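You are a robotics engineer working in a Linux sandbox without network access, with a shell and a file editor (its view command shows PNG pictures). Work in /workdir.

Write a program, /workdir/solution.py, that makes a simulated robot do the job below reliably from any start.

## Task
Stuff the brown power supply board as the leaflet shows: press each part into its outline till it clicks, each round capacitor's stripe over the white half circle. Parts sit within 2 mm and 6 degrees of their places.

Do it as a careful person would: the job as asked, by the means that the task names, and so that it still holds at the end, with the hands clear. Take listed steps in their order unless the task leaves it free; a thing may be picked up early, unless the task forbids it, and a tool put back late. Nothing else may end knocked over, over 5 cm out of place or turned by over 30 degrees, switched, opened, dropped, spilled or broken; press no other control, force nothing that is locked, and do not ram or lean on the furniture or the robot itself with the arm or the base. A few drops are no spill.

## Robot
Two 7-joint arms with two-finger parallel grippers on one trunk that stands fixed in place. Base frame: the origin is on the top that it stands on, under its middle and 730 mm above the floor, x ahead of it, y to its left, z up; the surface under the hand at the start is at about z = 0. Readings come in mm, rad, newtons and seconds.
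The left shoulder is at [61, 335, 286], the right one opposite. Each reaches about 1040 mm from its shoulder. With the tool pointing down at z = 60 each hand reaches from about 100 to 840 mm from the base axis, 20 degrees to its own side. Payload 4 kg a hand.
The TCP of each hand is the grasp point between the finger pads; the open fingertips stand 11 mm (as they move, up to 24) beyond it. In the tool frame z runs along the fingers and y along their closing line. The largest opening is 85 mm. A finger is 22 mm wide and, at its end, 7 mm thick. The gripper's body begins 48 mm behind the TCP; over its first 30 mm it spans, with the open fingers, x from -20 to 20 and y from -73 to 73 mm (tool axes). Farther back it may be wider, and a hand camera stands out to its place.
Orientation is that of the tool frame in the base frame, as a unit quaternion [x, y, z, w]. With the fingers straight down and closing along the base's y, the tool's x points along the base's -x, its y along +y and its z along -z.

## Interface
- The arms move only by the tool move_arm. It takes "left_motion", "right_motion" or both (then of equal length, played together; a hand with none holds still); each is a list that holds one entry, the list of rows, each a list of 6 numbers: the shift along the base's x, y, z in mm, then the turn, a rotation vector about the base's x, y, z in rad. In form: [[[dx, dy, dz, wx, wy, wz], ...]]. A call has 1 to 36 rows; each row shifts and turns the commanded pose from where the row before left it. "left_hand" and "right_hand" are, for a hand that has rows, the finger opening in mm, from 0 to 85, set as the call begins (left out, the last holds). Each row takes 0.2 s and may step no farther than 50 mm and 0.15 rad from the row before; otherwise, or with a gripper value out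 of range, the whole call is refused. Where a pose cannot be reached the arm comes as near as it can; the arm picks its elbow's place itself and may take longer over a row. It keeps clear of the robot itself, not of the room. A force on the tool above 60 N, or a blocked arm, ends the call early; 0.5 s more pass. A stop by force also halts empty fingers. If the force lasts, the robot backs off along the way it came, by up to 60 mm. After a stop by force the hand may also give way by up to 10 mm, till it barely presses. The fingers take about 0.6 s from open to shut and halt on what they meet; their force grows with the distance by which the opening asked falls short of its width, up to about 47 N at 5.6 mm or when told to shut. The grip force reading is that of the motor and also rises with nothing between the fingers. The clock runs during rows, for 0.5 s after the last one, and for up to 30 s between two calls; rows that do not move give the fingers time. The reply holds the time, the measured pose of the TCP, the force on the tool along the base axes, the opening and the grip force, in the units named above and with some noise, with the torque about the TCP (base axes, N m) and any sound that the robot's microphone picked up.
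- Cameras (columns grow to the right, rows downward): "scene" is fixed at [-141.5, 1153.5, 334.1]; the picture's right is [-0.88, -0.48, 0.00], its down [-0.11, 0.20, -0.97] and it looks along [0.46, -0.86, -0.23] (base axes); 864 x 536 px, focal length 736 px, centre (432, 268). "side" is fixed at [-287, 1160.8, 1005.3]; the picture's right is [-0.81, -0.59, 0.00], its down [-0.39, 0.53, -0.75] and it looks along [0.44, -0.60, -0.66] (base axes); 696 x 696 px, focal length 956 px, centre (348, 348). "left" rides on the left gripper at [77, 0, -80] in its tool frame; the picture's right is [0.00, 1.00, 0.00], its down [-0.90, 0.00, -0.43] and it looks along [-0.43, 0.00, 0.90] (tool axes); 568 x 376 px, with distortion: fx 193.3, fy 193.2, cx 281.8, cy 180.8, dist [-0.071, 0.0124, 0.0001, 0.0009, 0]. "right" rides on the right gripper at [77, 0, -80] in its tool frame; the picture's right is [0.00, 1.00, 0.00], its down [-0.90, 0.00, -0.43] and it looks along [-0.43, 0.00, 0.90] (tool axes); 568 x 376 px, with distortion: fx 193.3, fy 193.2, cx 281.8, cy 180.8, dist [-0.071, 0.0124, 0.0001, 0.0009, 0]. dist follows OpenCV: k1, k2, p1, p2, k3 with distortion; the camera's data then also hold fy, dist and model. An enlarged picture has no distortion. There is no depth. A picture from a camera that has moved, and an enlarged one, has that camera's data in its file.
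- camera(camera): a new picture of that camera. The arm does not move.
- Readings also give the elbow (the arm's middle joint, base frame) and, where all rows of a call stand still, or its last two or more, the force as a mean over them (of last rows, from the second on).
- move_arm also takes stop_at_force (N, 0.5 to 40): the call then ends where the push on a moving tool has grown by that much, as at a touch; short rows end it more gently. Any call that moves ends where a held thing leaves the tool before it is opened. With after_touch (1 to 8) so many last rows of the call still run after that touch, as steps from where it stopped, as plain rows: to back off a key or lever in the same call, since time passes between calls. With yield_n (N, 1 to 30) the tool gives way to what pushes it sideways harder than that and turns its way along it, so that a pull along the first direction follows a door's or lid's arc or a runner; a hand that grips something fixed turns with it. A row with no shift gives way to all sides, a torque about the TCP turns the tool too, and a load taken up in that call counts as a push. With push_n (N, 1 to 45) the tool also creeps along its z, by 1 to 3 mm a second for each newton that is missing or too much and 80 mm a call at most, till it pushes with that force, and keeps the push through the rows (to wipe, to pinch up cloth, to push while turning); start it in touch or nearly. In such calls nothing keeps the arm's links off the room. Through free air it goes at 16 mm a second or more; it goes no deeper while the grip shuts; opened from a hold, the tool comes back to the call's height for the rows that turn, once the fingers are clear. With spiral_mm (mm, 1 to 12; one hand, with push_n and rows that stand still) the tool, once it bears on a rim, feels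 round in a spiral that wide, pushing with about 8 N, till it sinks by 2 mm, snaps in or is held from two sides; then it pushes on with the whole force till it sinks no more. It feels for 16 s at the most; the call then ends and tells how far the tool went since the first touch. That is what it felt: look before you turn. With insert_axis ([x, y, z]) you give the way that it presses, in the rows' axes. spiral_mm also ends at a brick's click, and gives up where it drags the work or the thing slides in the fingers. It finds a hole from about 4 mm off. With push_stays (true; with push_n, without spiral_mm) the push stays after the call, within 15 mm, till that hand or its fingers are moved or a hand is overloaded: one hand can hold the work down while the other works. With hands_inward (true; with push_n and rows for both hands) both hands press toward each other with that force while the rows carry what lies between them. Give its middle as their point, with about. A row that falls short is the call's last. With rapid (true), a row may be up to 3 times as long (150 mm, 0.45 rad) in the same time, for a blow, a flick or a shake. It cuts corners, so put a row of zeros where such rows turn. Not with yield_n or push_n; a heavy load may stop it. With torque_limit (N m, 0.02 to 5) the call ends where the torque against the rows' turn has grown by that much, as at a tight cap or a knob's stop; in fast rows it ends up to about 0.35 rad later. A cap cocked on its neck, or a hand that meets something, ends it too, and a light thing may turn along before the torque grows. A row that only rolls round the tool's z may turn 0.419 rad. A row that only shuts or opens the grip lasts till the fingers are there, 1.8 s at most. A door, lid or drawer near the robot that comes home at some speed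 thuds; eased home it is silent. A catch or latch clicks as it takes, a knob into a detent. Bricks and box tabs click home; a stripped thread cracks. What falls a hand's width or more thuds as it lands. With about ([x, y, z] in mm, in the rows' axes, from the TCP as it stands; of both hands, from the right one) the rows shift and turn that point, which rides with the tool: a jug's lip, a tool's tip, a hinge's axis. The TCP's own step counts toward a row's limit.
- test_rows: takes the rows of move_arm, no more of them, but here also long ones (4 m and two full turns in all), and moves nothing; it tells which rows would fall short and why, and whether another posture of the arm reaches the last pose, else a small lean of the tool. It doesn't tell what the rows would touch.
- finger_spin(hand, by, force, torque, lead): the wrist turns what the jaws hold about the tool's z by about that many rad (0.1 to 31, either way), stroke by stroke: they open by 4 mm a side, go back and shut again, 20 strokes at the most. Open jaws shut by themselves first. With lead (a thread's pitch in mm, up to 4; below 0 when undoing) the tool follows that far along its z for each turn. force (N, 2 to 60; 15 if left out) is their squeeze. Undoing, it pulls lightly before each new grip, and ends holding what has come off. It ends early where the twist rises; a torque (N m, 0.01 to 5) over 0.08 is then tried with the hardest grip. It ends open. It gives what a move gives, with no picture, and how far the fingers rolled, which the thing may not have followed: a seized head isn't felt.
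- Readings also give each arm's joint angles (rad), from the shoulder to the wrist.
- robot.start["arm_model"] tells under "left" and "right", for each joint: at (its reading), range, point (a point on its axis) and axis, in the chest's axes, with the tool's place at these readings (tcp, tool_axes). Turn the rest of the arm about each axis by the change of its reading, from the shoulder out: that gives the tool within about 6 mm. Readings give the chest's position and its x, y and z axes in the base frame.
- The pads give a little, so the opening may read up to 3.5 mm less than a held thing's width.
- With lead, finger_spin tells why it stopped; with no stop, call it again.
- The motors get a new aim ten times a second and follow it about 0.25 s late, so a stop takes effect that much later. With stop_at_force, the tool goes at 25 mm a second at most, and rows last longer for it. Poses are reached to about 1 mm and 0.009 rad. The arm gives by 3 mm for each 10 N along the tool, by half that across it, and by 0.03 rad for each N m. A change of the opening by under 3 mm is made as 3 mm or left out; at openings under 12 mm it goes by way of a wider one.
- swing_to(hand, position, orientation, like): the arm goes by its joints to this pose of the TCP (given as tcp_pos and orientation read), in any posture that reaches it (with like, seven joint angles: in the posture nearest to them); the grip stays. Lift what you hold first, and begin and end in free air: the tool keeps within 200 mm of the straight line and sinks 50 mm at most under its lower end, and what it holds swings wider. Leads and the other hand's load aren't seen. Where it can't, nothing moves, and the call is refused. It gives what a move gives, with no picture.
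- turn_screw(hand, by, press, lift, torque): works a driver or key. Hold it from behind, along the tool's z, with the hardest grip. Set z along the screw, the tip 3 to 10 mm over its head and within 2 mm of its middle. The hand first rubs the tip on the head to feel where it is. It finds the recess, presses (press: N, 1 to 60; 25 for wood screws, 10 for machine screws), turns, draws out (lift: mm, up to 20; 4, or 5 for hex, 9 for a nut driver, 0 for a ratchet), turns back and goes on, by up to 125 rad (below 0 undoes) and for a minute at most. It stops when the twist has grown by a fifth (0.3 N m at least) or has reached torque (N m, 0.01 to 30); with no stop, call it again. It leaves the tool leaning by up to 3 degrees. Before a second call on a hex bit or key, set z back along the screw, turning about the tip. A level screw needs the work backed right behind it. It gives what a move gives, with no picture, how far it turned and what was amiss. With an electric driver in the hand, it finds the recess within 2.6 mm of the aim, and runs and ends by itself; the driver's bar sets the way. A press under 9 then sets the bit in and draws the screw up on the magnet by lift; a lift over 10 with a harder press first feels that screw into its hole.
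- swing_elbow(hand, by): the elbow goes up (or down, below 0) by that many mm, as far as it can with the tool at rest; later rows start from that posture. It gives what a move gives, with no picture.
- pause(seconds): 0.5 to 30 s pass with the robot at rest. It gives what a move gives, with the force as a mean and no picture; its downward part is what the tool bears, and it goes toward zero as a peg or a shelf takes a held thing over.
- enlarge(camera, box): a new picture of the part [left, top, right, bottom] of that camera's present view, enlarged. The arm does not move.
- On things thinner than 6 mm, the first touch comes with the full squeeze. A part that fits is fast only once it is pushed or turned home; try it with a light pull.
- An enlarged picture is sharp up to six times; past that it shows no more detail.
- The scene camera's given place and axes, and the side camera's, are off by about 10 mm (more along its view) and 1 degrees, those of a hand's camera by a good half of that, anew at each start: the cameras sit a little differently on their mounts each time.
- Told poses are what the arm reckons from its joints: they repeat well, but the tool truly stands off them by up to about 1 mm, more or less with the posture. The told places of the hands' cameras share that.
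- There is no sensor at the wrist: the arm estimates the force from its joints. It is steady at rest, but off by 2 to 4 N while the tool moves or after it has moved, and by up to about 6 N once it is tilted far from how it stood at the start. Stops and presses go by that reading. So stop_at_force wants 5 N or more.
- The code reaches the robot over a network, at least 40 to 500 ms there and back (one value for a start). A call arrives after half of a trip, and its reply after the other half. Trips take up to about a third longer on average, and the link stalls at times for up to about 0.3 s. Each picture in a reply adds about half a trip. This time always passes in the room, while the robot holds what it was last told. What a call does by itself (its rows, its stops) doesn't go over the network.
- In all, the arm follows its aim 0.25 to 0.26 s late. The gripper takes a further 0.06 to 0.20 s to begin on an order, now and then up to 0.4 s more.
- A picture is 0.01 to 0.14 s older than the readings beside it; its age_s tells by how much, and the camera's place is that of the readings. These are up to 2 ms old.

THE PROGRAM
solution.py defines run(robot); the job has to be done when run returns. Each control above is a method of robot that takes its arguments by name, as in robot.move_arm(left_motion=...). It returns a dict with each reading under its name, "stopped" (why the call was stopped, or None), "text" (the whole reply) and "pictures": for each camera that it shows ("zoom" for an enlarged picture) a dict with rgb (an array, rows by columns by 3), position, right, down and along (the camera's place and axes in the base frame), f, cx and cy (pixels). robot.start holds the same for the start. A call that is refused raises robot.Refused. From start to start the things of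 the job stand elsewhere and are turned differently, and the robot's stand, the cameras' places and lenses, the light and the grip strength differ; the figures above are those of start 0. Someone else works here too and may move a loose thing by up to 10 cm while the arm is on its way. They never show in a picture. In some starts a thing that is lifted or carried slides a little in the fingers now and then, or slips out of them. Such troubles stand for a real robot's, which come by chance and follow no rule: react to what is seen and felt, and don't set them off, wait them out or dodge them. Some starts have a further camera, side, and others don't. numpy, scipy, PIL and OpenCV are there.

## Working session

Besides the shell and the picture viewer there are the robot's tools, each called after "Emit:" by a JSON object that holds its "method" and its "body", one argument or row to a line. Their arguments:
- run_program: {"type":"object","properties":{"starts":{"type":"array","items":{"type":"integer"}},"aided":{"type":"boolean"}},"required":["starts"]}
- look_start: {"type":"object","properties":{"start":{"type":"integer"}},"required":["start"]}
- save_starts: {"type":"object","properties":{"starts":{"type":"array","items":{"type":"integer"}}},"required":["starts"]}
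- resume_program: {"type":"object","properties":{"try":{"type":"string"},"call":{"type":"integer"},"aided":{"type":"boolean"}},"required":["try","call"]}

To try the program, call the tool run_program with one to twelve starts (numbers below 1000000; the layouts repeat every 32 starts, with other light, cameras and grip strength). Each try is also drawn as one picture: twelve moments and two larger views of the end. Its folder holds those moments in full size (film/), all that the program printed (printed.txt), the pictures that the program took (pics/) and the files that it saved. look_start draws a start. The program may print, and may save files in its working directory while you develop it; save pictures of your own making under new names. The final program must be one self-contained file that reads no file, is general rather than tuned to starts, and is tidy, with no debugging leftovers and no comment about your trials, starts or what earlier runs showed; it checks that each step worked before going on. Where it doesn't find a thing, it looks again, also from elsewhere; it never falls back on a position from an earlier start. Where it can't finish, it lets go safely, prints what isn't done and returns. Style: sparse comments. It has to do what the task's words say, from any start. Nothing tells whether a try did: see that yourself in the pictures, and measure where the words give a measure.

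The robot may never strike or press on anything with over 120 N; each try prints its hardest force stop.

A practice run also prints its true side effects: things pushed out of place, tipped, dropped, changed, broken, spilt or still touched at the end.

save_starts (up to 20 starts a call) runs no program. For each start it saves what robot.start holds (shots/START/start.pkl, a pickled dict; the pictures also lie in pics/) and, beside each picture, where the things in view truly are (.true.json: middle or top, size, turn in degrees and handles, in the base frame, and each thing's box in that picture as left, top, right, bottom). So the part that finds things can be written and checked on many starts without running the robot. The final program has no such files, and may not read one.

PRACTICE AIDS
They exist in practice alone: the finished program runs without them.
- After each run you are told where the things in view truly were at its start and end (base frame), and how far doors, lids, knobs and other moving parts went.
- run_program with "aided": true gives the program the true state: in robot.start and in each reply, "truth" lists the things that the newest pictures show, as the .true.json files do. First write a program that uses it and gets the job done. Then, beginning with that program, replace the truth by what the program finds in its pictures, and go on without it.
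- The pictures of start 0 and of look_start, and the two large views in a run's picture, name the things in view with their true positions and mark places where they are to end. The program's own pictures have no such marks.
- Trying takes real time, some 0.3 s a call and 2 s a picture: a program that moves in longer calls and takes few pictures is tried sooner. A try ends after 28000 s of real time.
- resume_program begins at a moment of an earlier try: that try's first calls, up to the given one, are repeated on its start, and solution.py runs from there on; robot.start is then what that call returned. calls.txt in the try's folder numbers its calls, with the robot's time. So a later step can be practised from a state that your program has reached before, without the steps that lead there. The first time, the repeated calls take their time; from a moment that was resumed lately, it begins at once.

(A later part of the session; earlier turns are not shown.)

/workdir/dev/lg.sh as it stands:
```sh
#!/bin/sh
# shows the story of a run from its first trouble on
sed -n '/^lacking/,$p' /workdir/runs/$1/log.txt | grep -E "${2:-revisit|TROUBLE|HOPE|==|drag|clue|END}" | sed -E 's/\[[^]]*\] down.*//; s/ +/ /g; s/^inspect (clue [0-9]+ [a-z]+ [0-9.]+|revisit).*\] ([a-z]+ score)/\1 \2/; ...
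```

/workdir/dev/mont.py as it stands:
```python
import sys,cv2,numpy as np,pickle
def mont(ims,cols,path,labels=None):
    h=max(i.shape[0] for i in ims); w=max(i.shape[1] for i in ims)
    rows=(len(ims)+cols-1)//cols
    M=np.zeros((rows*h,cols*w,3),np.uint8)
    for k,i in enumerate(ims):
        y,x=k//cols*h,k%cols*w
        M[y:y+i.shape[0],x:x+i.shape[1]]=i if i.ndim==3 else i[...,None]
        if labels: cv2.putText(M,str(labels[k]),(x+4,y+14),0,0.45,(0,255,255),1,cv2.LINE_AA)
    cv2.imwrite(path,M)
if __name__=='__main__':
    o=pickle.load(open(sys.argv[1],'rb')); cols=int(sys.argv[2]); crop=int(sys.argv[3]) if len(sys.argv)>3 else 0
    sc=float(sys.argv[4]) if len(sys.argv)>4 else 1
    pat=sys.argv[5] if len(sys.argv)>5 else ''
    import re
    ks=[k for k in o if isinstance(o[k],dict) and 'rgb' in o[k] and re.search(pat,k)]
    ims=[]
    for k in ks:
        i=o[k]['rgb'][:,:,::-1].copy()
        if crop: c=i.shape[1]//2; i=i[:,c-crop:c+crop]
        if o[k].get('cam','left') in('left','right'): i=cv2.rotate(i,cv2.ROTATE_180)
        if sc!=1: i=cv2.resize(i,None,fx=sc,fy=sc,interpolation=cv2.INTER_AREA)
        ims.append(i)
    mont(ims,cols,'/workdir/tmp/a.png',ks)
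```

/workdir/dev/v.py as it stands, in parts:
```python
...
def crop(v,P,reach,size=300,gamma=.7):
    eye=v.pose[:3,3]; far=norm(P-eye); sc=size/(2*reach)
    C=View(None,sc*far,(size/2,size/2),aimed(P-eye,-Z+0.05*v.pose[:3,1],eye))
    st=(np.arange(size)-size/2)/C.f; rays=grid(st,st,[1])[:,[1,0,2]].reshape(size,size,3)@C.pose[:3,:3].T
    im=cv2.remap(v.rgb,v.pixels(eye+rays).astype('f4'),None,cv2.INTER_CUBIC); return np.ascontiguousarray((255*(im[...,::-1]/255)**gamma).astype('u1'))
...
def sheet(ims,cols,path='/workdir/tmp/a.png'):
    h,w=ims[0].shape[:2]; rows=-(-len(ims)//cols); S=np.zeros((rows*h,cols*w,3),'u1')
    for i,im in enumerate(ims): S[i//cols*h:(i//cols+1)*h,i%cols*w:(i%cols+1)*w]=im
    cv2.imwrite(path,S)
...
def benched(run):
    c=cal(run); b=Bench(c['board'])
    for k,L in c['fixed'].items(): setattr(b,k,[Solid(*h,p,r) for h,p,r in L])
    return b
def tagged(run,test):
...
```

Emit:
{"method": "run_program", "body": {
  "starts": [35,40,41,32,33,34,36,37,38,46],
  "aided": false
}}

```text
start 35: the program ran to its end; ended at 2849 s after 1497 calls; force stops 0; side effects: none; picture: runs/028_start35/film.png
truly, at the start (base frame, mm): short white header middle [157.0, 107.0, 5.0], turned 45.0 degrees; long cream header middle [414.0, 637.0, 5.0], turned 15.0 degrees; blue relay middle [153.0, 577.0, 8.0], turned -131.0 degrees; yellow block capacitor middle [420.0, -176.0, 6.0], turned 59.0 degrees; yellow block capacitor middle [427.0, 273.0, 6.0], turned -77.0 degrees; red dipped capacitor middle [115.0, 406.0, 6.0], turned 130.0 degrees; red dipped capacitor middle [193.0, 282.0, 6.0], turned -157.0 degrees; black round capacitor middle [398.0, 133.0, 6.0], turned 42.0 degrees; black round capacitor middle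 [226.0, 118.0, 6.0], turned 146.0 degrees; green round capacitor middle [346.0, 660.0, 8.0], turned -97.0 degrees; green round capacitor middle [164.0, 377.0, 8.0], turned -139.0 degrees; green round capacitor middle [477.0, -180.0, 8.0], turned -137.0 degrees; copper line choke middle [524.0, 579.0, 9.0], turned -20.0 degrees; copper line choke middle [465.0, 413.0, 9.0], turned -33.0 degrees; small teal transformer middle [427.0, 56.0, 10.0], turned 115.0 degrees; large yellow transformer middle [95.0, 198.0, 17.0], turned -174.0 degrees
truly, at the end (base frame, mm): short white header middle [379.0, 418.0, 34.0], turned -90.0 degrees; long cream header middle [261.0, 213.0, 34.0], turned 90.0 degrees; blue relay middle [327.0, 414.0, 36.0], turned -90.0 degrees; yellow block capacitor middle [379.0, 382.0, 38.0], turned -91.0 degrees; yellow block capacitor middle [327.0, 376.0, 38.0], turned -90.0 degrees; red dipped capacitor middle [269.0, 328.0, 37.0], turned 90.0 degrees; red dipped capacitor middle [269.0, 412.0, 37.0], turned 90.0 degrees; black round capacitor middle [303.0, 242.0, 38.0], turned -90.0 degrees; black round capacitor middle [265.0, 255.0, 38.0], turned -90.0 degrees; green round capacitor middle [303.0, 207.0, 41.0], turned -90.0 degrees; green round capacitor middle [339.0, 207.0, 41.0], turned -91.0 degrees; green round capacitor middle [339.0, 242.0, 41.0], turned -90.0 degrees; copper line choke middle [327.0, 336.0, 40.0], turned -90.0 degrees; copper line choke middle [377.0, 341.0, 40.0], turned -90.0 degrees; small teal transformer middle [269.0, 290.0, 38.0], turned -90.0 degrees; large yellow transformer middle [324.0, 287.0, 43.0], turned -90.0 degrees
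All parts are seated.

start 40: the program ran to its end; ended at 3384 s after 1510 calls; force stops 0; side effects: none; picture: runs/028_start40/film.png
truly, at the start (base frame, mm): short white header middle [430.0, 12.0, 7.0], turned 30.0 degrees; long cream header middle [189.0, 307.0, 5.0], turned -77.0 degrees; blue relay middle [201.0, 413.0, 8.0], turned 97.0 degrees; yellow block capacitor middle [145.0, 137.0, 6.0], turned 98.0 degrees; yellow block capacitor middle [587.0, 562.0, 6.0], turned 99.0 degrees; red dipped capacitor middle [542.0, 578.0, 6.0], turned -170.0 degrees; red dipped capacitor middle [474.0, 221.0, 6.0], turned 67.0 degrees; black round capacitor middle [302.0, -176.0, 6.0], turned -131.0 degrees; black round capacitor middle [94.0, 202.0, 6.0], turned -177.0 degrees; green round capacitor middle [417.0, 640.0, 8.0], turned -58.0 degrees; green round capacitor middle [280.0, 626.0, 8.0], turned -45.0 degrees; green round capacitor middle [255.0, 138.0, 8.0], turned 180.0 degrees; copper line choke middle [233.0, 451.0, 14.0], turned -157.0 degrees; copper line choke middle [167.0, 511.0, 9.0], turned 66.0 degrees; small teal transformer middle [199.0, -101.0, 10.0], turned 176.0 degrees; large yellow transformer middle [328.0, 59.0, 17.0], turned -142.0 degrees
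truly, at the end (base frame, mm): short white header middle [379.0, 418.0, 34.0], turned 90.0 degrees; long cream header middle [261.0, 213.0, 34.0], turned -89.0 degrees; blue relay middle [327.0, 414.0, 36.0], turned -90.0 degrees; yellow block capacitor middle [379.0, 382.0, 38.0], turned -91.0 degrees; yellow block capacitor middle [327.0, 376.0, 38.0], turned -90.0 degrees; red dipped capacitor middle [269.0, 328.0, 37.0], turned 90.0 degrees; red dipped capacitor middle [269.0, 412.0, 37.0], turned 90.0 degrees; black round capacitor middle [303.0, 242.0, 38.0], turned -92.0 degrees; black round capacitor middle [265.0, 255.0, 38.0], turned -90.0 degrees; green round capacitor middle [339.0, 207.0, 41.0], turned -91.0 degrees; green round capacitor middle [303.0, 207.0, 41.0], turned -90.0 degrees; green round capacitor middle [339.0, 242.0, 41.0], turned -91.0 degrees; copper line choke middle [327.0, 336.0, 40.0], turned -90.0 degrees; copper line choke middle [377.0, 341.0, 40.0], turned -90.0 degrees; small teal transformer middle [269.0, 290.0, 38.0], turned -89.0 degrees; large yellow transformer middle [324.0, 287.0, 43.0], turned -90.0 degrees
All parts are seated.

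start 41: the program ran to its end; ended at 1987 s after 1099 calls; force stops 0; side effects: none; picture: runs/028_start41/film.png
truly, at the start (base frame, mm): short white header middle [210.0, -190.0, 5.0], turned -116.0 degrees; long cream header middle [174.0, 439.0, 5.0], turned 103.0 degrees; blue relay middle [362.0, 625.0, 8.0], turned -28.0 degrees; yellow block capacitor middle [177.0, 221.0, 6.0], turned 20.0 degrees; yellow block capacitor middle [153.0, 334.0, 6.0], turned -103.0 degrees; red dipped capacitor middle [469.0, 319.0, 6.0], turned -151.0 degrees; red dipped capacitor middle [76.0, 554.0, 6.0], turned 96.0 degrees; black round capacitor middle [402.0, 160.0, 6.0], turned -34.0 degrees; black round capacitor middle [313.0, 55.0, 6.0], turned -87.0 degrees; green round capacitor middle [472.0, 664.0, 8.0], turned -4.0 degrees; green round capacitor middle [442.0, 651.0, 8.0], turned -88.0 degrees; green round capacitor middle [303.0, 170.0, 8.0], turned -178.0 degrees; copper line choke middle [464.0, 620.0, 13.0], turned 57.0 degrees; copper line choke middle [559.0, 551.0, 9.0], turned 50.0 degrees; small teal transformer middle [525.0, -147.0, 10.0], turned 7.0 degrees; large yellow transformer middle [407.0, 72.0, 17.0], turned 70.0 degrees
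truly, at the end (base frame, mm): short white header middle [104.0, -292.0, 7.0], turned -27.0 degrees; long cream header middle [261.0, 213.0, 34.0], turned 90.0 degrees; blue relay middle [327.0, 414.0, 36.0], turned -89.0 degrees; yellow block capacitor middle [177.0, 221.0, 6.0], turned 20.0 degrees; yellow block capacitor middle [153.0, 334.0, 6.0], turned -103.0 degrees; red dipped capacitor middle [469.0, 319.0, 6.0], turned -151.0 degrees; red dipped capacitor middle [76.0, 554.0, 6.0], turned 96.0 degrees; black round capacitor middle [402.0, 160.0, 6.0], turned -34.0 degrees; black round capacitor middle [313.0, 55.0, 6.0], turned -87.0 degrees; green round capacitor middle [472.0, 664.0, 8.0], turned -4.0 degrees; green round capacitor middle [442.0, 651.0, 8.0], turned -88.0 degrees; green round capacitor middle [303.0, 170.0, 8.0], turned -178.0 degrees; copper line choke middle [464.0, 620.0, 13.0], turned 57.0 degrees; copper line choke middle [559.0, 551.0, 9.0], turned 50.0 degrees; small teal transformer middle [525.0, -147.0, 10.0], turned 7.0 degrees; large yellow transformer middle [407.0, 72.0, 17.0], turned 70.0 degrees
Stopped: a short white header was not found.
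Not seated: short white header, red dipped capacitor, red dipped capacitor, yellow block capacitor, yellow block capacitor, green round capacitor, green round capacitor, green round capacitor, black round capacitor, black round capacitor, copper line choke, copper line choke, large yellow transformer, small teal transformer, big brown round capacitor, finned heat sink, finned heat sink

start 32: the program ran to its end; ended at 3235 s after 1470 calls; force stops 0; side effects: none; picture: runs/028_start32/film.png
truly, at the start (base frame, mm): short white header middle [471.0, 91.0, 5.0], turned 161.0 degrees; long cream header middle [501.0, 638.0, 5.0], turned -60.0 degrees; blue relay middle [476.0, 387.0, 8.0], turned -77.0 degrees; yellow block capacitor middle [44.0, 121.0, 6.0], turned 131.0 degrees; yellow block capacitor middle [159.0, 610.0, 6.0], turned -60.0 degrees; red dipped capacitor middle [571.0, 512.0, 6.0], turned 27.0 degrees; red dipped capacitor middle [474.0, 250.0, 6.0], turned 77.0 degrees; black round capacitor middle [658.0, -79.0, 6.0], turned 160.0 degrees; black round capacitor middle [307.0, 120.0, 6.0], turned 84.0 degrees; green round capacitor middle [184.0, 338.0, 8.0], turned 54.0 degrees; green round capacitor middle [520.0, 492.0, 8.0], turned 177.0 degrees; green round capacitor middle [186.0, 123.0, 8.0], turned 1.0 degrees; copper line choke middle [341.0, 456.0, 17.0], turned -172.0 degrees; copper line choke middle [438.0, 410.0, 9.0], turned 97.0 degrees; small teal transformer middle [444.0, 198.0, 10.0], turned 122.0 degrees; large yellow transformer middle [146.0, 224.0, 17.0], turned 108.0 degrees
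truly, at the end (base frame, mm): short white header middle [379.0, 418.0, 34.0], turned -90.0 degrees; long cream header middle [261.0, 213.0, 34.0], turned 90.0 degrees; blue relay middle [327.0, 414.0, 36.0], turned -90.0 degrees; yellow block capacitor middle [379.0, 382.0, 38.0], turned -91.0 degrees; yellow block capacitor middle [327.0, 376.0, 38.0], turned 90.0 degrees; red dipped capacitor middle [269.0, 412.0, 37.0], turned -90.0 degrees; red dipped capacitor middle [269.0, 328.0, 37.0], turned 89.0 degrees; black round capacitor middle [265.0, 255.0, 38.0], turned -90.0 degrees; black round capacitor middle [303.0, 242.0, 38.0], turned -90.0 degrees; green round capacitor middle [303.0, 207.0, 41.0], turned -90.0 degrees; green round capacitor middle [339.0, 207.0, 41.0], turned -90.0 degrees; green round capacitor middle [339.0, 242.0, 41.0], turned -90.0 degrees; copper line choke middle [327.0, 336.0, 40.0], turned -90.0 degrees; copper line choke middle [377.0, 341.0, 40.0], turned -91.0 degrees; small teal transformer middle [269.0, 290.0, 38.0], turned -89.0 degrees; large yellow transformer middle [324.0, 287.0, 43.0], turned -90.0 degrees
All parts are seated.

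start 33: the program ran to its end; ended at 2921 s after 1373 calls; force stops 0; side effects: none; picture: runs/028_start33/film.png
truly, at the start (base frame, mm): short white header middle [255.0, 101.0, 5.0], turned 55.0 degrees; long cream header middle [179.0, 575.0, 5.0], turned 140.0 degrees; blue relay middle [490.0, 660.0, 8.0], turned 18.0 degrees; yellow block capacitor middle [94.0, -16.0, 6.0], turned -31.0 degrees; yellow block capacitor middle [173.0, 382.0, 6.0], turned -105.0 degrees; red dipped capacitor middle [429.0, 268.0, 6.0], turned -5.0 degrees; red dipped capacitor middle [573.0, 545.0, 6.0], turned -171.0 degrees; black round capacitor middle [172.0, 227.0, 6.0], turned 39.0 degrees; black round capacitor middle [427.0, 55.0, 6.0], turned 152.0 degrees; green round capacitor middle [451.0, 428.0, 8.0], turned 108.0 degrees; green round capacitor middle [188.0, 514.0, 8.0], turned 61.0 degrees; green round capacitor middle [534.0, -124.0, 8.0], turned 158.0 degrees; copper line choke middle [476.0, 400.0, 9.0], turned -76.0 degrees; copper line choke middle [438.0, 168.0, 9.0], turned 61.0 degrees; small teal transformer middle [518.0, -62.0, 10.0], turned 72.0 degrees; large yellow transformer middle [362.0, -175.0, 17.0], turned -111.0 degrees
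truly, at the end (base frame, mm): short white header middle [379.0, 418.0, 34.0], turned -91.0 degrees; long cream header middle [261.0, 213.0, 34.0], turned 90.0 degrees; blue relay middle [327.0, 414.0, 36.0], turned -89.0 degrees; yellow block capacitor middle [327.0, 376.0, 38.0], turned -91.0 degrees; yellow block capacitor middle [379.0, 382.0, 38.0], turned -90.0 degrees; red dipped capacitor middle [269.0, 328.0, 37.0], turned 91.0 degrees; red dipped capacitor middle [269.0, 412.0, 37.0], turned -90.0 degrees; black round capacitor middle [303.0, 242.0, 38.0], turned -90.0 degrees; black round capacitor middle [265.0, 255.0, 38.0], turned -91.0 degrees; green round capacitor middle [303.0, 207.0, 41.0], turned -90.0 degrees; green round capacitor middle [339.0, 242.0, 41.0], turned -90.0 degrees; green round capacitor middle [339.0, 207.0, 41.0], turned -90.0 degrees; copper line choke middle [327.0, 336.0, 40.0], turned -90.0 degrees; copper line choke middle [377.0, 341.0, 40.0], turned -89.0 degrees; small teal transformer middle [269.0, 290.0, 38.0], turned -90.0 degrees; large yellow transformer middle [324.0, 287.0, 43.0], turned -90.0 degrees
All parts are seated.

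start 34: the program ran to its end; ended at 3100 s after 1523 calls; force stops 0; side effects: none; picture: runs/028_start34/film.png
truly, at the start (base frame, mm): short white header middle [397.0, -9.0, 5.0], turned 99.0 degrees; long cream header middle [450.0, 329.0, 5.0], turned 4.0 degrees; blue relay middle [195.0, 538.0, 8.0], turned -165.0 degrees; yellow block capacitor middle [135.0, 106.0, 6.0], turned 119.0 degrees; yellow block capacitor middle [394.0, 59.0, 6.0], turned -171.0 degrees; red dipped capacitor middle [379.0, 518.0, 6.0], turned 176.0 degrees; red dipped capacitor middle [431.0, 258.0, 6.0], turned 112.0 degrees; black round capacitor middle [145.0, -289.0, 6.0], turned 133.0 degrees; black round capacitor middle [382.0, -286.0, 6.0], turned 11.0 degrees; green round capacitor middle [464.0, 141.0, 8.0], turned -146.0 degrees; green round capacitor middle [202.0, 273.0, 8.0], turned -123.0 degrees; green round capacitor middle [306.0, -276.0, 8.0], turned -99.0 degrees; copper line choke middle [526.0, 410.0, 9.0], turned 54.0 degrees; copper line choke middle [300.0, 559.0, 9.0], turned 38.0 degrees; small teal transformer middle [551.0, -177.0, 10.0], turned 29.0 degrees; large yellow transformer middle [314.0, 22.0, 17.0], turned 19.0 degrees
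truly, at the end (base frame, mm): short white header middle [379.0, 318.0, 34.0], turned 90.0 degrees; long cream header middle [261.0, 113.0, 34.0], turned -90.0 degrees; blue relay middle [327.0, 314.0, 36.0], turned -90.0 degrees; yellow block capacitor middle [327.0, 276.0, 38.0], turned -90.0 degrees; yellow block capacitor middle [379.0, 282.0, 38.0], turned 89.0 degrees; red dipped capacitor middle [269.0, 228.0, 37.0], turned 90.0 degrees; red dipped capacitor middle [269.0, 312.0, 37.0], turned 90.0 degrees; black round capacitor middle [265.0, 155.0, 38.0], turned -90.0 degrees; black round capacitor middle [303.0, 142.0, 38.0], turned -90.0 degrees; green round capacitor middle [339.0, 142.0, 41.0], turned -90.0 degrees; green round capacitor middle [339.0, 107.0, 41.0], turned -91.0 degrees; green round capacitor middle [303.0, 107.0, 41.0], turned -90.0 degrees; copper line choke middle [327.0, 236.0, 40.0], turned 90.0 degrees; copper line choke middle [377.0, 241.0, 40.0], turned -91.0 degrees; small teal transformer middle [269.0, 190.0, 38.0], turned -89.0 degrees; large yellow transformer middle [324.0, 187.0, 43.0], turned -90.0 degrees
All parts are seated.

start 36: the program ran to its end; ended at 3139 s after 1628 calls; force stops 1, the hardest at 79 N; side effects: none; picture: runs/028_start36/film.png
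truly, at the start (base frame, mm): short white header middle [284.0, 40.0, 5.0], turned 125.0 degrees; long cream header middle [150.0, 242.0, 5.0], turned -135.0 degrees; blue relay middle [372.0, 579.0, 8.0], turned 7.0 degrees; yellow block capacitor middle [267.0, -22.0, 6.0], turned -41.0 degrees; yellow block capacitor middle [387.0, 172.0, 7.0], turned -91.0 degrees; red dipped capacitor middle [285.0, 628.0, 6.0], turned 107.0 degrees; red dipped capacitor middle [415.0, 642.0, 6.0], turned -171.0 degrees; black round capacitor middle [121.0, -120.0, 6.0], turned -141.0 degrees; black round capacitor middle [335.0, 111.0, 6.0], turned -35.0 degrees; green round capacitor middle [457.0, 554.0, 8.0], turned -134.0 degrees; green round capacitor middle [98.0, 205.0, 8.0], turned -82.0 degrees; green round capacitor middle [401.0, -213.0, 8.0], turned -89.0 degrees; copper line choke middle [315.0, 403.0, 14.0], turned 0.0 degrees; copper line choke middle [420.0, 239.0, 9.0], turned -6.0 degrees; small teal transformer middle [115.0, -44.0, 10.0], turned -83.0 degrees; large yellow transformer middle [595.0, -117.0, 17.0], turned -160.0 degrees
truly, at the end (base frame, mm): short white header middle [329.0, 368.0, 34.0], turned -90.0 degrees; long cream header middle [211.0, 163.0, 34.0], turned 90.0 degrees; blue relay middle [277.0, 364.0, 36.0], turned -90.0 degrees; yellow block capacitor middle [329.0, 332.0, 38.0], turned 90.0 degrees; yellow block capacitor middle [277.0, 326.0, 38.0], turned 90.0 degrees; red dipped capacitor middle [219.0, 362.0, 37.0], turned 90.0 degrees; red dipped capacitor middle [219.0, 278.0, 37.0], turned 90.0 degrees; black round capacitor middle [253.0, 192.0, 38.0], turned -90.0 degrees; black round capacitor middle [215.0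, 205.0, 38.0], turned -89.0 degrees; green round capacitor middle [253.0, 157.0, 41.0], turned -90.0 degrees; green round capacitor middle [289.0, 192.0, 41.0], turned -90.0 degrees; green round capacitor middle [289.0, 157.0, 41.0], turned -91.0 degrees; copper line choke middle [332.0, 403.0, 14.0], turned 0.0 degrees; copper line choke middle [327.0, 291.0, 40.0], turned 90.0 degrees; small teal transformer middle [115.0, -44.0, 10.0], turned -83.0 degrees; large yellow transformer middle [595.0, -117.0, 17.0], turned -160.0 degrees
Stopped: a copper line choke could not be seated.
Not seated: copper line choke, large yellow transformer, small teal transformer, big brown round capacitor, finned heat sink, finned heat sink

start 37: the program ran to its end; ended at 3333 s after 1574 calls; force stops 0; side effects: none; picture: runs/028_start37/film.png
truly, at the start (base frame, mm): short white header middle [98.0, 129.0, 5.0], turned 178.0 degrees; long cream header middle [259.0, 769.0, 5.0], turned 7.0 degrees; blue relay middle [431.0, 476.0, 8.0], turned -66.0 degrees; yellow block capacitor middle [464.0, 359.0, 6.0], turned 171.0 degrees; yellow block capacitor middle [594.0, 595.0, 6.0], turned -67.0 degrees; red dipped capacitor middle [575.0, 652.0, 6.0], turned -102.0 degrees; red dipped capacitor middle [114.0, 495.0, 6.0], turned -2.0 degrees; black round capacitor middle [417.0, 260.0, 6.0], turned -106.0 degrees; black round capacitor middle [159.0, 369.0, 6.0], turned 130.0 degrees; green round capacitor middle [369.0, 741.0, 8.0], turned -97.0 degrees; green round capacitor middle [148.0, 557.0, 8.0], turned 85.0 degrees; green round capacitor middle [420.0, -52.0, 12.0], turned -127.0 degrees; copper line choke middle [520.0, 731.0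, 9.0], turned -123.0 degrees; copper line choke middle [475.0, 307.0, 9.0], turned -82.0 degrees; small teal transformer middle [182.0, 315.0, 10.0], turned -18.0 degrees; large yellow transformer middle [313.0, 188.0, 17.0], turned 157.0 degrees
truly, at the end (base frame, mm): short white header middle [379.0, 518.0, 34.0], turned -89.0 degrees; long cream header middle [261.0, 313.0, 34.0], turned 90.0 degrees; blue relay middle [327.0, 514.0, 36.0], turned -91.0 degrees; yellow block capacitor middle [379.0, 482.0, 38.0], turned -90.0 degrees; yellow block capacitor middle [327.0, 476.0, 38.0], turned -90.0 degrees; red dipped capacitor middle [269.0, 512.0, 37.0], turned -90.0 degrees; red dipped capacitor middle [269.0, 428.0, 37.0], turned 89.0 degrees; black round capacitor middle [303.0, 342.0, 38.0], turned -88.0 degrees; black round capacitor middle [265.0, 355.0, 38.0], turned -90.0 degrees; green round capacitor middle [339.0, 342.0, 41.0], turned -90.0 degrees; green round capacitor middle [339.0, 307.0, 41.0], turned -91.0 degrees; green round capacitor middle [303.0, 307.0, 41.0], turned -89.0 degrees; copper line choke middle [327.0, 436.0, 40.0], turned 90.0 degrees; copper line choke middle [377.0, 441.0, 40.0], turned -90.0 degrees; small teal transformer middle [269.0, 390.0, 38.0], turned -90.0 degrees; large yellow transformer middle [324.0, 387.0, 43.0], turned -90.0 degrees
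All parts are seated.

start 38: the program ran to its end; ended at 2802 s after 1383 calls; force stops 1, the hardest at 62 N; side effects: none; picture: runs/028_start38/film.png
truly, at the start (base frame, mm): short white header middle [482.0, -28.0, 5.0], turned -101.0 degrees; long cream header middle [185.0, 310.0, 5.0], turned -89.0 degrees; blue relay middle [450.0, 517.0, 8.0], turned 148.0 degrees; yellow block capacitor middle [221.0, 20.0, 6.0], turned 153.0 degrees; yellow block capacitor middle [385.0, 438.0, 23.0], turned 71.0 degrees; red dipped capacitor middle [472.0, 184.0, 6.0], turned 156.0 degrees; red dipped capacitor middle [286.0, 57.0, 6.0], turned 163.0 degrees; black round capacitor middle [141.0, 36.0, 6.0], turned -161.0 degrees; black round capacitor middle [114.0, -86.0, 6.0], turned 159.0 degrees; green round capacitor middle [195.0, 104.0, 8.0], turned 122.0 degrees; green round capacitor middle [154.0, 366.0, 8.0], turned -99.0 degrees; green round capacitor middle [509.0, -246.0, 8.0], turned -69.0 degrees; copper line choke middle [436.0, 266.0, 9.0], turned -145.0 degrees; copper line choke middle [531.0, 455.0, 9.0], turned -113.0 degrees; small teal transformer middle [477.0, -78.0, 10.0], turned 59.0 degrees; large yellow transformer middle [152.0, -239.0, 17.0], turned -10.0 degrees
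truly, at the end (base frame, mm): short white header middle [379.0, 318.0, 34.0], turned -90.0 degrees; long cream header middle [261.0, 113.0, 34.0], turned -90.0 degrees; blue relay middle [327.0, 314.0, 36.0], turned -90.0 degrees; yellow block capacitor middle [379.0, 282.0, 38.0], turned -91.0 degrees; yellow block capacitor middle [327.0, 276.0, 38.0], turned -91.0 degrees; red dipped capacitor middle [269.0, 228.0, 37.0], turned 90.0 degrees; red dipped capacitor middle [269.0, 312.0, 37.0], turned 90.0 degrees; black round capacitor middle [265.0, 155.0, 38.0], turned -90.0 degrees; black round capacitor middle [303.0, 142.0, 38.0], turned -90.0 degrees; green round capacitor middle [339.0, 142.0, 41.0], turned -90.0 degrees; green round capacitor middle [303.0, 107.0, 41.0], turned -89.0 degrees; green round capacitor middle [339.0, 107.0, 41.0], turned -91.0 degrees; copper line choke middle [377.0, 241.0, 40.0], turned 90.0 degrees; copper line choke middle [327.0, 236.0, 40.0], turned 90.0 degrees; small teal transformer middle [269.0, 190.0, 38.0], turned -90.0 degrees; large yellow transformer middle [324.0, 187.0, 43.0], turned -90.0 degrees
All parts are seated.

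start 46: the program ran to its end; ended at 4435 s after 2205 calls; force stops 0; side effects: none; picture: runs/028_start46/film.png
truly, at the start (base frame, mm): short white header middle [73.0, 24.0, 5.0], turned -31.0 degrees; long cream header middle [401.0, 762.0, 6.0], turned 179.0 degrees; blue relay middle [168.0, 461.0, 8.0], turned -82.0 degrees; yellow block capacitor middle [126.0, 235.0, 6.0], turned -146.0 degrees; yellow block capacitor middle [89.0, 563.0, 6.0], turned -106.0 degrees; red dipped capacitor middle [416.0, 564.0, 6.0], turned 97.0 degrees; red dipped capacitor middle [497.0, 747.0, 6.0], turned -34.0 degrees; black round capacitor middle [347.0, 195.0, 6.0], turned 69.0 degrees; black round capacitor middle [477.0, 159.0, 6.0], turned 126.0 degrees; green round capacitor middle [320.0, 794.0, 8.0], turned 115.0 degrees; green round capacitor middle [509.0, 698.0, 8.0], turned -147.0 degrees; green round capacitor middle [196.0, 270.0, 8.0], turned -90.0 degrees; copper line choke middle [405.0, 519.0, 9.0], turned 152.0 degrees; copper line choke middle [276.0, 777.0, 9.0], turned -95.0 degrees; small teal transformer middle [156.0, 153.0, 10.0], turned -115.0 degrees; large yellow transformer middle [415.0, 255.0, 17.0], turned -149.0 degrees
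truly, at the end (base frame, mm): short white header middle [329.0, 568.0, 34.0], turned -90.0 degrees; long cream header middle [211.0, 363.0, 34.0], turned -91.0 degrees; blue relay middle [277.0, 564.0, 36.0], turned -90.0 degrees; yellow block capacitor middle [329.0, 532.0, 38.0], turned 90.0 degrees; yellow block capacitor middle [277.0, 526.0, 38.0], turned -91.0 degrees; red dipped capacitor middle [219.0, 478.0, 37.0], turned 90.0 degrees; red dipped capacitor middle [219.0, 562.0, 37.0], turned 90.0 degrees; black round capacitor middle [253.0, 392.0, 38.0], turned -89.0 degrees; black round capacitor middle [215.0, 405.0, 38.0], turned -90.0 degrees; green round capacitor middle [289.0, 392.0, 41.0], turned -90.0 degrees; green round capacitor middle [289.0, 357.0, 41.0], turned -90.0 degrees; green round capacitor middle [253.0, 357.0, 41.0], turned -90.0 degrees; copper line choke middle [410.0, -130.0, 13.0], turned 154.0 degrees; copper line choke middle [327.0, 491.0, 40.0], turned -90.0 degrees; small teal transformer middle [156.0, 153.0, 10.0], turned -115.0 degrees; large yellow transformer middle [415.0, 255.0, 17.0], turned -149.0 degrees
Stopped: a copper line choke was not found.
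Not seated: copper line choke, large yellow transformer, small teal transformer, big brown round capacitor, finned heat sink, finned heat sink
```

```bash
cd /workdir && echo 41; dev/lg.sh 028_start41 | head -40; echo 36;  dev/lg.sh 028_start36 | sed -n '/choke/,$p' | head -70
```

```text
41
== ('relay', -104, 6) 591 relay [361.18 623.53 7.96] left give cost 2.2 w 18.8 gap 4.5 
revisit relay score -0.66 lead -0.66 2 [349.89 611.88 9.54] [ 0.1 0.99 -0.03] 622
TROUBLE 622 a grip missed
clue 1 blue 3.44 relay score 1.16 lead 0.12 3 [408.01 670.79 7.95] [ 0. 1. -0.01] 645
== ('relay', -104, 6) 645 relay [408.01 670.79 7.95] left give cost 3.0 w 18.8 gap 2.5 
== ('long', 97, -60) 757 long [175.83 438.91 5.17] left give cost 4.9 w 30.0 gap 4.5 
TROUBLE 802 the other hand cannot take a part
revisit long score 1.00 lead 0.26 3 [400.33 -60.06 18.05] [ 0. 1. -0.01] 846
== ('long', 97, -60) 846 long [400.33 -60.06 18.05] left give cost 1.9 w 30.0 gap 4.5 
== ('short', -108, 58) 930 short [ 208.94 -189.11 5.15] left give cost 4.1 w 14.0 gap 4.5 
TROUBLE 958 a part slipped out
clue 1 any 0.46 short score 0.25 lead 0.02 2 [73.02 -7.04 6.58] [-0.02 0.09 -1. ] 980
clue 1 any 0.47 short score 0.42 lead 0.00 3 [223.39 292.87 3.6 ] [0.03 1. 0.03] 1035
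clue 1 any 0.76 short score 0.38 lead 0.02 3 [514.36 429.41 7.8 ] [-0.09 0.31 -0.95] 1097
clue 2 any 0.57 short score 0.41 lead 0.00 3 [508.81 424.51 21.47] [-0. 0.19 -0.98] 1124
clue 3 any 0.51 sink score 0.33 lead 0.01 3 [419.67 279.11 39.37] [0.89 0.45 0.03] 1145
clue 4 any 0.50 short score 0.37 lead 0.04 3 [417.21 228.09 20.17] [ 0.15 -0.54 0.83] 1182
clue 5 any 0.49 black score 0.48 lead 0.01 3 [413. 389.33 10.9 ] [0.2 0.98 0. ] 1223
clue 6 any 0.48 black score 0.28 lead 0.01 3 [419.28 303.32 22.24] [-0.98 0.2 0. ] 1256
clue 7 any 0.46 long score 0.44 lead 0.01 3 [251.33 429.95 24.55] [ 0. -0.07 -1. ] 1288
clue 1 any 0.55 sink score 0.36 lead 0.01 3 [228.1 293.24 38.34] [ 0.77 0.02 -0.64] 1347
clue 1 dark 1.00 teal score 0.47 lead 0.01 3 [732.5 411.61 20.82] [-0.27 0.76 -0.6 ] 1415
clue 2 any 0.48 short score 0.37 lead 0.03 3 [221.4 259.6 15.97] [-0.01 0.02 1. ] 1452
clue 1 cream 0.79 short score 0.43 lead 0.03 3 [420.24 209.93 21.49] [-0.34 -0.6 0.72] 1539
clue 2 any 0.57 long score 0.39 lead 0.01 3 [401.4 311.21 30.29] [ 0. 0.38 -0.92] 1565
clue 3 any 0.57 short score 0.33 lead 0.00 3 [421.34 435.28 23.45] [-0.46 0.16 0.87] 1598
clue 4 any 0.55 short score 0.39 lead 0.02 3 [511.86 309.24 16.55] [-0.09 -0.96 0.25] 1630
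clue 5 any 0.51 long score 0.45 lead 0.05 3 [265.88 190.53 30.47] [ 0. -0.48 0.88] 1658
clue 6 any 0.50 short score 0.34 lead 0.04 3 [224.84 366.64 23.57] [ 0.38 -0.36 -0.85] 1698
clue 7 any 0.49 black score 0.47 lead 0.00 3 [411.81 391.26 21.04] [ 0.15 0.99 -0.06] 1721
clue 1 any 0.68 short score 0.35 lead 0.05 3 [220. 226.34 9.6 ] [ 0.04 0.3 -0.95] 1808
clue 2 any 0.68 short score 0.40 lead 0.00 3 [223.52 266.72 8.58] [-0.08 1. 0.03] 1848
clue 1 dark 1.05 short score 0.31 lead 0.05 3 [416.23 271.68 31.19] [ 0. -0.26 -0.97] 1915
clue 4 any 0.55 short score 0.21 lead 0.05 2 [70.43 -8.38 13.83] [0.91 0.13 0.39] 1940
clue 5 any 0.49 short score 0.21 lead 0.07 3 [80.06 11.71 11.43] [-0.15 -0.11 -0.98] 1977
END 2 cpu 314.703989835 time 1987.3
36
== ('choke', -31, 56) 2075 choke [420.85 236.3 9.03] left give cost 1.6 w 25.0 gap 4.5 
== ('choke', -26, 6) 2161 choke [315.52 401.54 15.65] right move cost 4.6 w 25.0 gap 4.5 
TROUBLE 2184 the right arm was stopped: stopped (right hand): the arm was blocked (hand on something outside); the commanded pose is now the measured 
clue 1 copper 1.78 choke score 0.85 lead 0.33 3 [316.71 401.5 16.19] [-0. 0.7 0.72] 2214
== ('choke', -26, 6) 2214 choke [316.71 401.5 16.19] right move cost 4.6 w 25.0 gap 4.5 
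TROUBLE 2247 the right arm was stopped: stopped (right hand): the arm was blocked (hand on something outside); the commanded pose is now the measured 
TROUBLE 2252 the right arm was stopped: stopped (right hand): the arm was blocked (hand on something outside); the commanded pose is now the measured 
clue 1 copper 1.69 choke score 0.65 lead 0.13 3 [320.53 400.22 15.64] [0.02 0.63 0.78] 2282
== ('choke', -26, 6) 2282 choke [320.53 400.22 15.64] right move cost 4.8 w 25.0 gap 4.5 
TROUBLE 2316 the right arm was stopped: stopped (right hand): the force on the tool passed its limit at 79 N (the readings are from after the stop); t
clue 1 copper 1.73 choke score 0.70 lead 0.10 3 [321.09 400.49 17.21] [0.01 0.68 0.74] 2342
== ('choke', -26, 6) 2342 choke [321.09 400.49 17.21] right move cost 4.6 w 25.0 gap 4.5 
TROUBLE 2378 the right arm was stopped: stopped (right hand): the arm was blocked (hand on something outside); the commanded pose is now the measured 
clue 1 copper 1.69 choke score 0.66 lead 0.15 3 [328.59 400.33 15.47] [0.01 0.65 0.76] 2403
== ('choke', -26, 6) 2403 choke [328.59 400.33 15.47] left move cost 4.8 w 25.0 gap 4.5 
TROUBLE 2433 a part slipped out
clue 1 copper 1.80 choke score 0.82 lead 0.15 3 [330.65 401.81 15.85] [0. 0.71 0.71] 2460
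== ('choke', -26, 6) 2460 choke [330.65 401.81 15.85] left move cost 4.6 w 25.0 gap 4.5 
TROUBLE 2489 a part slipped out
clue 1 copper 2.11 choke score 0.85 lead 0.37 3 [330.86 400.61 15.27] [0. 0.7 0.71] 2511
== ('choke', -26, 6) 2511 choke [330.86 400.61 15.27] left move cost 4.7 w 25.0 gap 4.5 
TROUBLE 2540 a part slipped out
clue 1 copper 1.83 choke score 0.88 lead 0.27 3 [329.54 401.76 15.63] [0.01 0.71 0.7 ] 2561
== ('choke', -26, 6) 2561 choke [329.54 401.76 15.63] left move cost 4.6 w 25.0 gap 4.5 
TROUBLE 2587 a part slipped out
clue 1 copper 1.76 choke score 0.88 lead 0.26 3 [330.27 401.73 15.82] [0. 0.71 0.7 ] 2610
== ('choke', -26, 6) 2610 choke [330.27 401.73 15.82] left move cost 4.6 w 25.0 gap 4.5 
TROUBLE 2636 a part slipped out
clue 1 copper 1.83 choke score 0.87 lead 0.29 3 [332.51 401.8 15.69] [0. 0.71 0.7 ] 2660
== ('choke', -26, 6) 2660 choke [332.51 401.8 15.69] left move cost 4.6 w 25.0 gap 4.5 
TROUBLE 2687 a part slipped out
clue 1 copper 1.82 choke score 0.90 lead 0.23 3 [332.14 401.84 15.89] [0. 0.72 0.7 ] 2707
== ('choke', -26, 6) 2707 choke [332.14 401.84 15.89] left move cost 4.6 w 25.0 gap 4.5 
TROUBLE 2733 a part slipped out
clue 1 copper 1.75 choke score 0.80 lead 0.35 3 [331.51 401.44 15.45] [-0.01 0.69 0.72] 2754
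== ('choke', -26, 6) 2754 choke [331.51 401.44 15.45] left move cost 4.7 w 25.0 gap 4.5 
TROUBLE 2783 a part slipped out
clue 1 copper 1.94 choke score 0.80 lead 0.35 3 [333.04 401.6 15.93] [-0. 0.71 0.71] 2810
== ('choke', -26, 6) 2810 choke [333.04 401.6 15.93] left move cost 4.6 w 25.0 gap 4.5 
TROUBLE 2837 a part slipped out
clue 1 copper 1.82 choke score 0.73 lead 0.09 3 [330.91 401.15 15.99] [-0. 0.7 0.71] 2864
== ('choke', -26, 6) 2864 choke [330.91 401.15 15.99] left move cost 4.6 w 25.0 gap 4.5 
TROUBLE 2892 a part slipped out
clue 1 copper 1.90 choke score 0.84 lead 0.33 3 [330.94 401.28 15.67] [ 0.01 -0.69 0.72] 2912
== ('choke', -26, 6) 2912 choke [330.94 401.28 15.67] left move cost 4.7 w 25.0 gap 4.5 
TROUBLE 2940 a part slipped out
clue 1 copper 1.75 choke score 0.85 lead 0.37 3 [331.82 401.5 15.64] [-0.01 0.7 0.71] 2962
== ('choke', -26, 6) 2962 choke [331.82 401.5 15.64] left move cost 4.6 w 25.0 gap 4.5 
TROUBLE 2990 a part slipped out
clue 1 copper 1.89 choke score 0.83 lead 0.28 3 [333.09 401.41 15.62] [-0. 0.7 0.72] 3010
== ('choke', -26, 6) 3010 choke [333.09 401.41 15.62] left move cost 4.6 w 25.0 gap 4.5 
TROUBLE 3038 a part slipped out
clue 1 copper 1.76 choke score 0.86 lead 0.28 3 [333.2 401.62 15.67] [0. 0.72 0.69] 3058
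== ('choke', -26, 6) 3058 choke [333.2 401.62 15.67] left move cost 4.6 w 25.0 gap 4.5 
TROUBLE 3084 a part slipped out
clue 1 copper 1.77 choke score 0.89 lead 0.32 3 [332.92 401.8 15.75] [0. 0.71 0.71] 3104
== ('choke', -26, 6) 3104 choke [332.92 401.8 15.75] left move cost 4.6 w 25.0 gap 4.5 
TROUBLE 3131 a part slipped out
END 13 cpu 435.818118599 time 3138.6
```

```bash
cd /workdir && echo 46; dev/lg.sh 028_start46 | sed -n '/choke/,$p' | head -90; for s in 35 40 32 33 34 37 38; do echo $s; dev/lg.sh 028_start$s 'TROUBLE|HOPE|drag|END'; done
```

```text
46
== ('choke', -31, 56) 3046 choke [405.64 519.9 9.02] left move cost 4.0 w 25.0 gap 4.5 
revisit choke score 1.00 lead 0.62 3 [400.4 -40.12 9.01] [-0. 1. -0.04] 3110
== ('choke', -31, 56) 3112 choke [400.4 -40.12 9.01] right give cost 1.6 w 25.0 gap 4.5 
TROUBLE 3186 the left arm was SLIP
clue 1 dark 0.48 black score 0.31 lead 0.01 3 [319.44 322.63 26.48] [-0.81 0.59 0.06] 3218
clue 1 dark 1.12 black score 0.45 lead 0.09 3 [352. 592.99 13.14] [-0.9 -0.44 0.01] 3287
clue 2 dark 1.04 black score 0.32 lead 0.00 3 [337.47 606.1 14.14] [ 0.03 0.99 -0.15] 3311
clue 3 dark 1.03 teal score 0.30 lead 0.01 2 [292.51 600.62 28.4 ] [-0.01 -0.53 -0.85] 3329
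clue 4 dark 1.03 black score 0.10 lead 0.03 2 [131.19 21.06 6.45] [ 0.81 -0.58 -0.02] 3354
clue 5 dark 0.95 black score 0.20 lead 0.00 3 [64.22 -6.02 3.63] [-0.51 0.86 -0.02] 3386
clue 6 dark 0.69 black score 0.36 lead 0.04 3 [368.95 538.97 22.85] [0.62 0.78 0.03] 3413
clue 7 dark 0.56 black score 0.38 lead 0.01 3 [247.77 606.34 14.93] [-0.5 0.86 0.07] 3440
clue 8 dark 0.53 black score 0.29 lead 0.00 2 [241.64 606.24 22.55] [ 0.13 0.99 -0.03] 3458
== ('choke', -31, 56) 3458 choke [274.45 776.46 9.01] left move cost 4.6 w 18.8 gap 2.5 
TROUBLE 3484 the left arm was SLIP
clue 1 copper 2.01 choke score 1.07 lead 0.64 3 [446.41 380.77 9.01] [ 0. -1. -0.03] 3519
== ('choke', -31, 56) 3519 choke [446.41 380.77 9.01] right give cost 4.0 w 22.0 gap 4.5 
clue 1 dark 0.66 black score 0.45 lead 0.02 3 [369.51 379.44 8.95] [-0.77 0.64 -0.02] 3652
clue 1 any 1.18 sink score 0.92 lead 0.17 3 [399.15 374.01 7.52] [-0. 1. -0.] 3698
clue 2 dark 0.69 black score 0.43 lead 0.01 3 [298.22 603.9 10.81] [0.31 0.95 0.03] 3725
clue 3 dark 0.67 black score 0.42 lead 0.08 3 [374.14 381.17 14.07] [-0.83 0.56 0.02] 3765
clue 4 dark 0.57 black score 0.34 lead 0.03 3 [352.04 594.56 4.36] [-0.78 0.62 0.05] 3792
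clue 1 dark 0.66 choke score 0.16 lead 0.03 2 [55.24 -3.86 12.16] [ 0.94 0.32 -0.12] 3844
clue 2 dark 0.52 black score 0.12 lead 0.03 2 [130.94 20.03 6.81] [0.95 0.3 0.06] 3868
clue 3 dark 0.50 black score 0.44 lead 0.06 3 [371.82 334.35 21.92] [-0.78 0.62 0.08] 3902
clue 1 dark 0.94 black score 0.36 lead 0.04 3 [273.93 603.62 7.83] [ 0.19 0.97 -0.13] 3979
clue 2 dark 0.72 black score 0.28 lead 0.00 3 [368.22 513.94 21.34] [ 0.33 0.93 -0.16] 4002
clue 3 dark 0.65 black score 0.28 lead 0.05 3 [373.61 377. 16.83] [ 0.37 0.88 -0.28] 4034
clue 4 dark 0.65 black score 0.40 lead 0.09 3 [289.79 592.64 27.6 ] [ 0.45 0.89 -0.02] 4060
clue 5 dark 0.62 black score 0.40 lead 0.11 3 [372.32 537.75 32.85] [ 0.61 0.8 -0. ] 4086
clue 6 dark 0.58 black score 0.42 lead 0.04 3 [362.54 609.5 12. ] [-0.77 0.61 0.18] 4114
clue 1 dark 0.59 black score 0.32 lead 0.01 3 [369.48 379.3 9.3 ] [-0.05 1. -0.05] 4186
clue 1 dark 0.86 teal score 0.32 lead 0.01 3 [366.93 446.36 18.99] [-0.48 0.05 -0.88] 4269
clue 2 dark 0.83 black score 0.26 lead 0.04 3 [368.81 399.54 7.6 ] [ 0.56 0.82 -0.15] 4298
clue 3 dark 0.73 black score 0.42 lead 0.10 3 [368.52 562.28 24.98] [-0.15 0.99 -0.02] 4327
clue 4 dark 0.56 black score 0.38 lead 0.03 3 [375.46 384.43 4.75] [ 0.8 0.59 -0.04] 4361
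clue 5 dark 0.56 black score 0.39 lead 0.01 3 [371.87 355.44 19.57] [-0.6 0.8 0.03] 4393
clue 6 dark 0.55 black score 0.29 lead 0.02 3 [365.95 461.74 29.97] [ 0.54 0.84 -0.01] 4422
END 13 cpu 539.412224326 time 4434.9
35
TROUBLE 673 a part slipped out
TROUBLE 780 a part cannot be seated as it is held
TROUBLE 904 a grip missed
TROUBLE 1597 the left arm was SLIP
TROUBLE 1657 the other hand cannot take a part
TROUBLE 2684 the left arm was SLIP
END 19 cpu 199.506384511 time 2848.7
40
TROUBLE 1746 a part cannot be seated as it is held
END 19 cpu 252.92903043 time 3384.2
32
TROUBLE 1209 the left arm was SLIP
TROUBLE 1658 the right arm was SLIP
TROUBLE 2035 the right arm was SLIP
END 19 cpu 179.688147257 time 3235.0
33
TROUBLE 1245 a grip missed
END 19 cpu 169.261151876 time 2920.5
34
TROUBLE 711 the left arm was SLIP
TROUBLE 2456 the right arm was SLIP
TROUBLE 2705 a part cannot be seated as it is held
END 19 cpu 178.884633308 time 3100.1
37
TROUBLE 1360 a part cannot be seated as it is held
TROUBLE 2844 a part cannot be seated as it is held
END 19 cpu 191.573071077 time 3333.0
38
TROUBLE 1322 a part slipped out
TROUBLE 1369 a part slipped out
END 19 cpu 176.668766568 time 2802.1
```

```bash
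cd /workdir && sed -n '/choke.*2161/,/TROUBLE 2433/p' runs/028_start36/log.txt | cut -c1-260 | head -50; grep -n "2161\|216[2-9]\.\|217[0-9]\.\|218[0-5]\." runs/028_start36/trace.txt | awk '$2>2160 && $2<2186' | cut -c1-330
```

```text
== ('choke', -26, 6) 2161 choke [315.52 401.54  15.65] right move cost 4.6 w 25.0 gap 4.5 [1. 0. 0.] down [-0.    0.26 -0.97]
hover score 1.14 [ 0.84 -0.3   0.08] 0.3 #1115
approach right [ 0.47  0.22 -0.6 ] 0.07 [-1.7 -0.8  0.2] False
grip right 25.0 24.8 39.9 [-1.7 -0.6  0.3]
TROUBLE 2184 the right arm was stopped: stopped (right hand): the arm was blocked (hand on something outside); the commanded pose is now the measured one
inspect clue 1 copper 1.78 319.5 407.3 11.0 ['choke', 'sink'] [319.52 407.35  11.  ] choke score 0.85 lead 0.33 3 [316.71 401.5   16.19] [-0.    0.7   0.72] 2214
== ('choke', -26, 6) 2214 choke [316.71 401.5   16.19] right move cost 4.6 w 25.0 gap 4.5 [1. 0. 0.] down [-0.    0.26 -0.97]
hover score 1.14 [ 0.65 -0.12  0.06] 0.4 #1147
approach right [ 0.17 -0.16  0.25] 0.39 [-1.2 -0.9 -0.9] False
grip right 25.0 24.8 39.8 [-1.5 -0.6 -0.6]
TROUBLE 2247 the right arm was stopped: stopped (right hand): the arm was blocked (hand on something outside); the commanded pose is now the measured one
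TROUBLE 2252 the right arm was stopped: stopped (right hand): the arm was blocked (hand on something outside); the commanded pose is now the measured one
inspect clue 1 copper 1.69 322.4 404.6 11.0 ['choke', 'sink'] [322.43 404.64  11.  ] choke score 0.65 lead 0.13 3 [320.53 400.22  15.64] [0.02 0.63 0.78] 2282
== ('choke', -26, 6) 2282 choke [320.53 400.22  15.64] right move cost 4.8 w 25.0 gap 4.5 [1. 0. 0.] down [ 0.02  0.26 -0.97]
hover score 1.00 [ 0.72 -0.49  0.03] 0.2 #1182
approach right [-0.03 -0.23 -0.15] 0.42 [ 0.8 -0.7  1.5] False
grip right 25.0 25.2 40.3 [ 0.9 -0.9  1.7]
TROUBLE 2316 the right arm was stopped: stopped (right hand): the force on the tool passed its limit at 79 N (the readings are from after the stop); the commanded pose is now the measured one
inspect clue 1 copper 1.73 320.9 405.2 11.0 ['choke', 'sink'] [320.92 405.19  11.  ] choke score 0.70 lead 0.10 3 [321.09 400.49  17.21] [0.01 0.68 0.74] 2342
== ('choke', -26, 6) 2342 choke [321.09 400.49  17.21] right move cost 4.6 w 25.0 gap 4.5 [1. 0. 0.] down [ 0.01  0.26 -0.97]
hover score 1.12 [0.64 0.95 0.  ] 0.3 #1212
approach right [-0.35 -0.02  0.29] 0.26 [-2.  -1.6  2.5] False
grip right 25.0 24.8 39.8 [-2.1 -1.6  2.6]
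TROUBLE 2378 the right arm was stopped: stopped (right hand): the arm was blocked (hand on something outside); the commanded pose is now the measured one
inspect clue 1 copper 1.69 328.4 405.1 11.0 ['choke', 'sink'] [328.35 405.06  11.  ] choke score 0.66 lead 0.15 3 [328.59 400.33  15.47] [0.01 0.65 0.76] 2403
== ('choke', -26, 6) 2403 choke [328.59 400.33  15.47] left move cost 4.8 w 25.0 gap 4.5 [-1. -0.  0.] down [ 0.01  0.26 -0.97]
hover score 0.94 [-0.2   0.47  0.08] 1.2 #1242
approach left [-0.06 -0.06  0.19] 0.3 [-1.6 -0.1  3.7] False
grip left 25.0 25.2 40.0 [-1.3 -0.4  4.1]
TROUBLE 2433 a part slipped out
831:1110 2161.3 move_arm right 5 [ 0.    0.   70.45  0.    0.    0.  ] {} [328.3, 290.4, 131.9] [-1.1, -2.5, -1.0] 21.6 None []
832:1112 2167.7 move_arm right 1 [0. 0. 0. 0. 0. 0.] {'right_hand': 34.0} [328.3, 290.3, 131.7] [-1.1, -2.5, -1.0] 33.6 None []
833:1113 2169.4 swing_to right 1 [0 0 0 0 0 0] {} [314.9, 383.0, 104.4] [-1.4, -1.0, -0.5] 33.6 None []
834:1114 2170.5 pause left 1 [0 0 0 0 0 0] {'seconds': 0.5} [290.6, 543.2, 236.5] [0.3, -0.9, -0.7] 33.6 None []
835:1116 2173.2 move_arm right 4 [  0.83   9.97 -38.44   0.    -0.    -0.  ] {'stop_at_force': 14} [316.7, 392.8, 66.0] [-0.4, -0.1, 2.2] 33.6 None []
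836:1117 2175.4 move_arm right 8 [ -0.43   7.82 -28.9   -0.    -0.    -0.  ] {'stop_at_force': 7} [315.8, 400.4, 37.7] [-1.7, -0.8, 0.2] 33.6 None []
837:1118 2177.3 move_arm right 6 [0. 0. 0. 0. 0. 0.] {'right_hand': 0.0} [315.9, 400.5, 37.8] [-1.7, -0.6, 0.3] 24.8 None []
838:1119 2178.9 move_arm right 5 [ 0.  0. 25.  0.  0.  0.] {} [315.6, 400.4, 41.4] [3.5, 14.2, -13.1] 24.8 None []
839:1120 2180.8 move_arm right 6 [ 0.    0.   90.05  0.    0.    0.  ] {} [315.5, 397.0, 44.2] [-0.2, -0.4, -0.8] 24.8 stopped in row 6 (right hand): the arm was blocked (hand on something outside); the commanded pose is now the measured one []
840:1121 2182.0 swing_to right 1 [0 0 0 0 0 0] {} [315.5, 397.2, 44.3] [10.7, 30.0, -19.1] 24.8 None []
841:1122 2183.5 swing_to right 1 [0 0 0 0 0 0] {} [344.1, 364.3, 60.9] [1.2, -1.6, 23.3] 0.0 stopped (right hand): the arm was blocked (hand on something outside); the commanded pose is now the measured one []
842:1123 2185.0 move_arm right 5 [ 0.    0.   70.55  0.    0.    0.  ] {} [318.6, 398.0, 116.5] [-2.2, -0.5, -0.6] 0.0 None []
```

```bash
cd /workdir && export OMP_NUM_THREADS=1 OPENBLAS_NUM_THREADS=1 && cat > /tmp/t.py <<'E'
exec(open('/workdir/dev/v.py').read())
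b=benched('028_start36')
G=tagged('028_start36',lambda d:d['tag'].startswith('clue 1 copper 1.78') or d['tag'].startswith('clue 1 copper 1.80') or d['tag'].startswith('clue 1 copper 1.77'))
ims=[]
for k,vs in G.items():
    print(k,len(vs))
    for v in vs[:3]: ims.append(crop(v,np.array([322,401,15.]),45,380))
sheet(ims,3)
print(b.board)
E
python3 /tmp/t.py
```

```text
clue 1 copper 1.78 319.5 407.3 11.0 3
clue 1 copper 1.80 331.5 403.5 11.0 3
clue 1 copper 1.77 329.9 404.6 11.0 3
[[ -0.     1.    -0.   271.82]
 [ -1.    -0.     0.   259.37]
 [  0.     0.     1.    30.04]
 [  0.     0.     0.     1.  ]]
```

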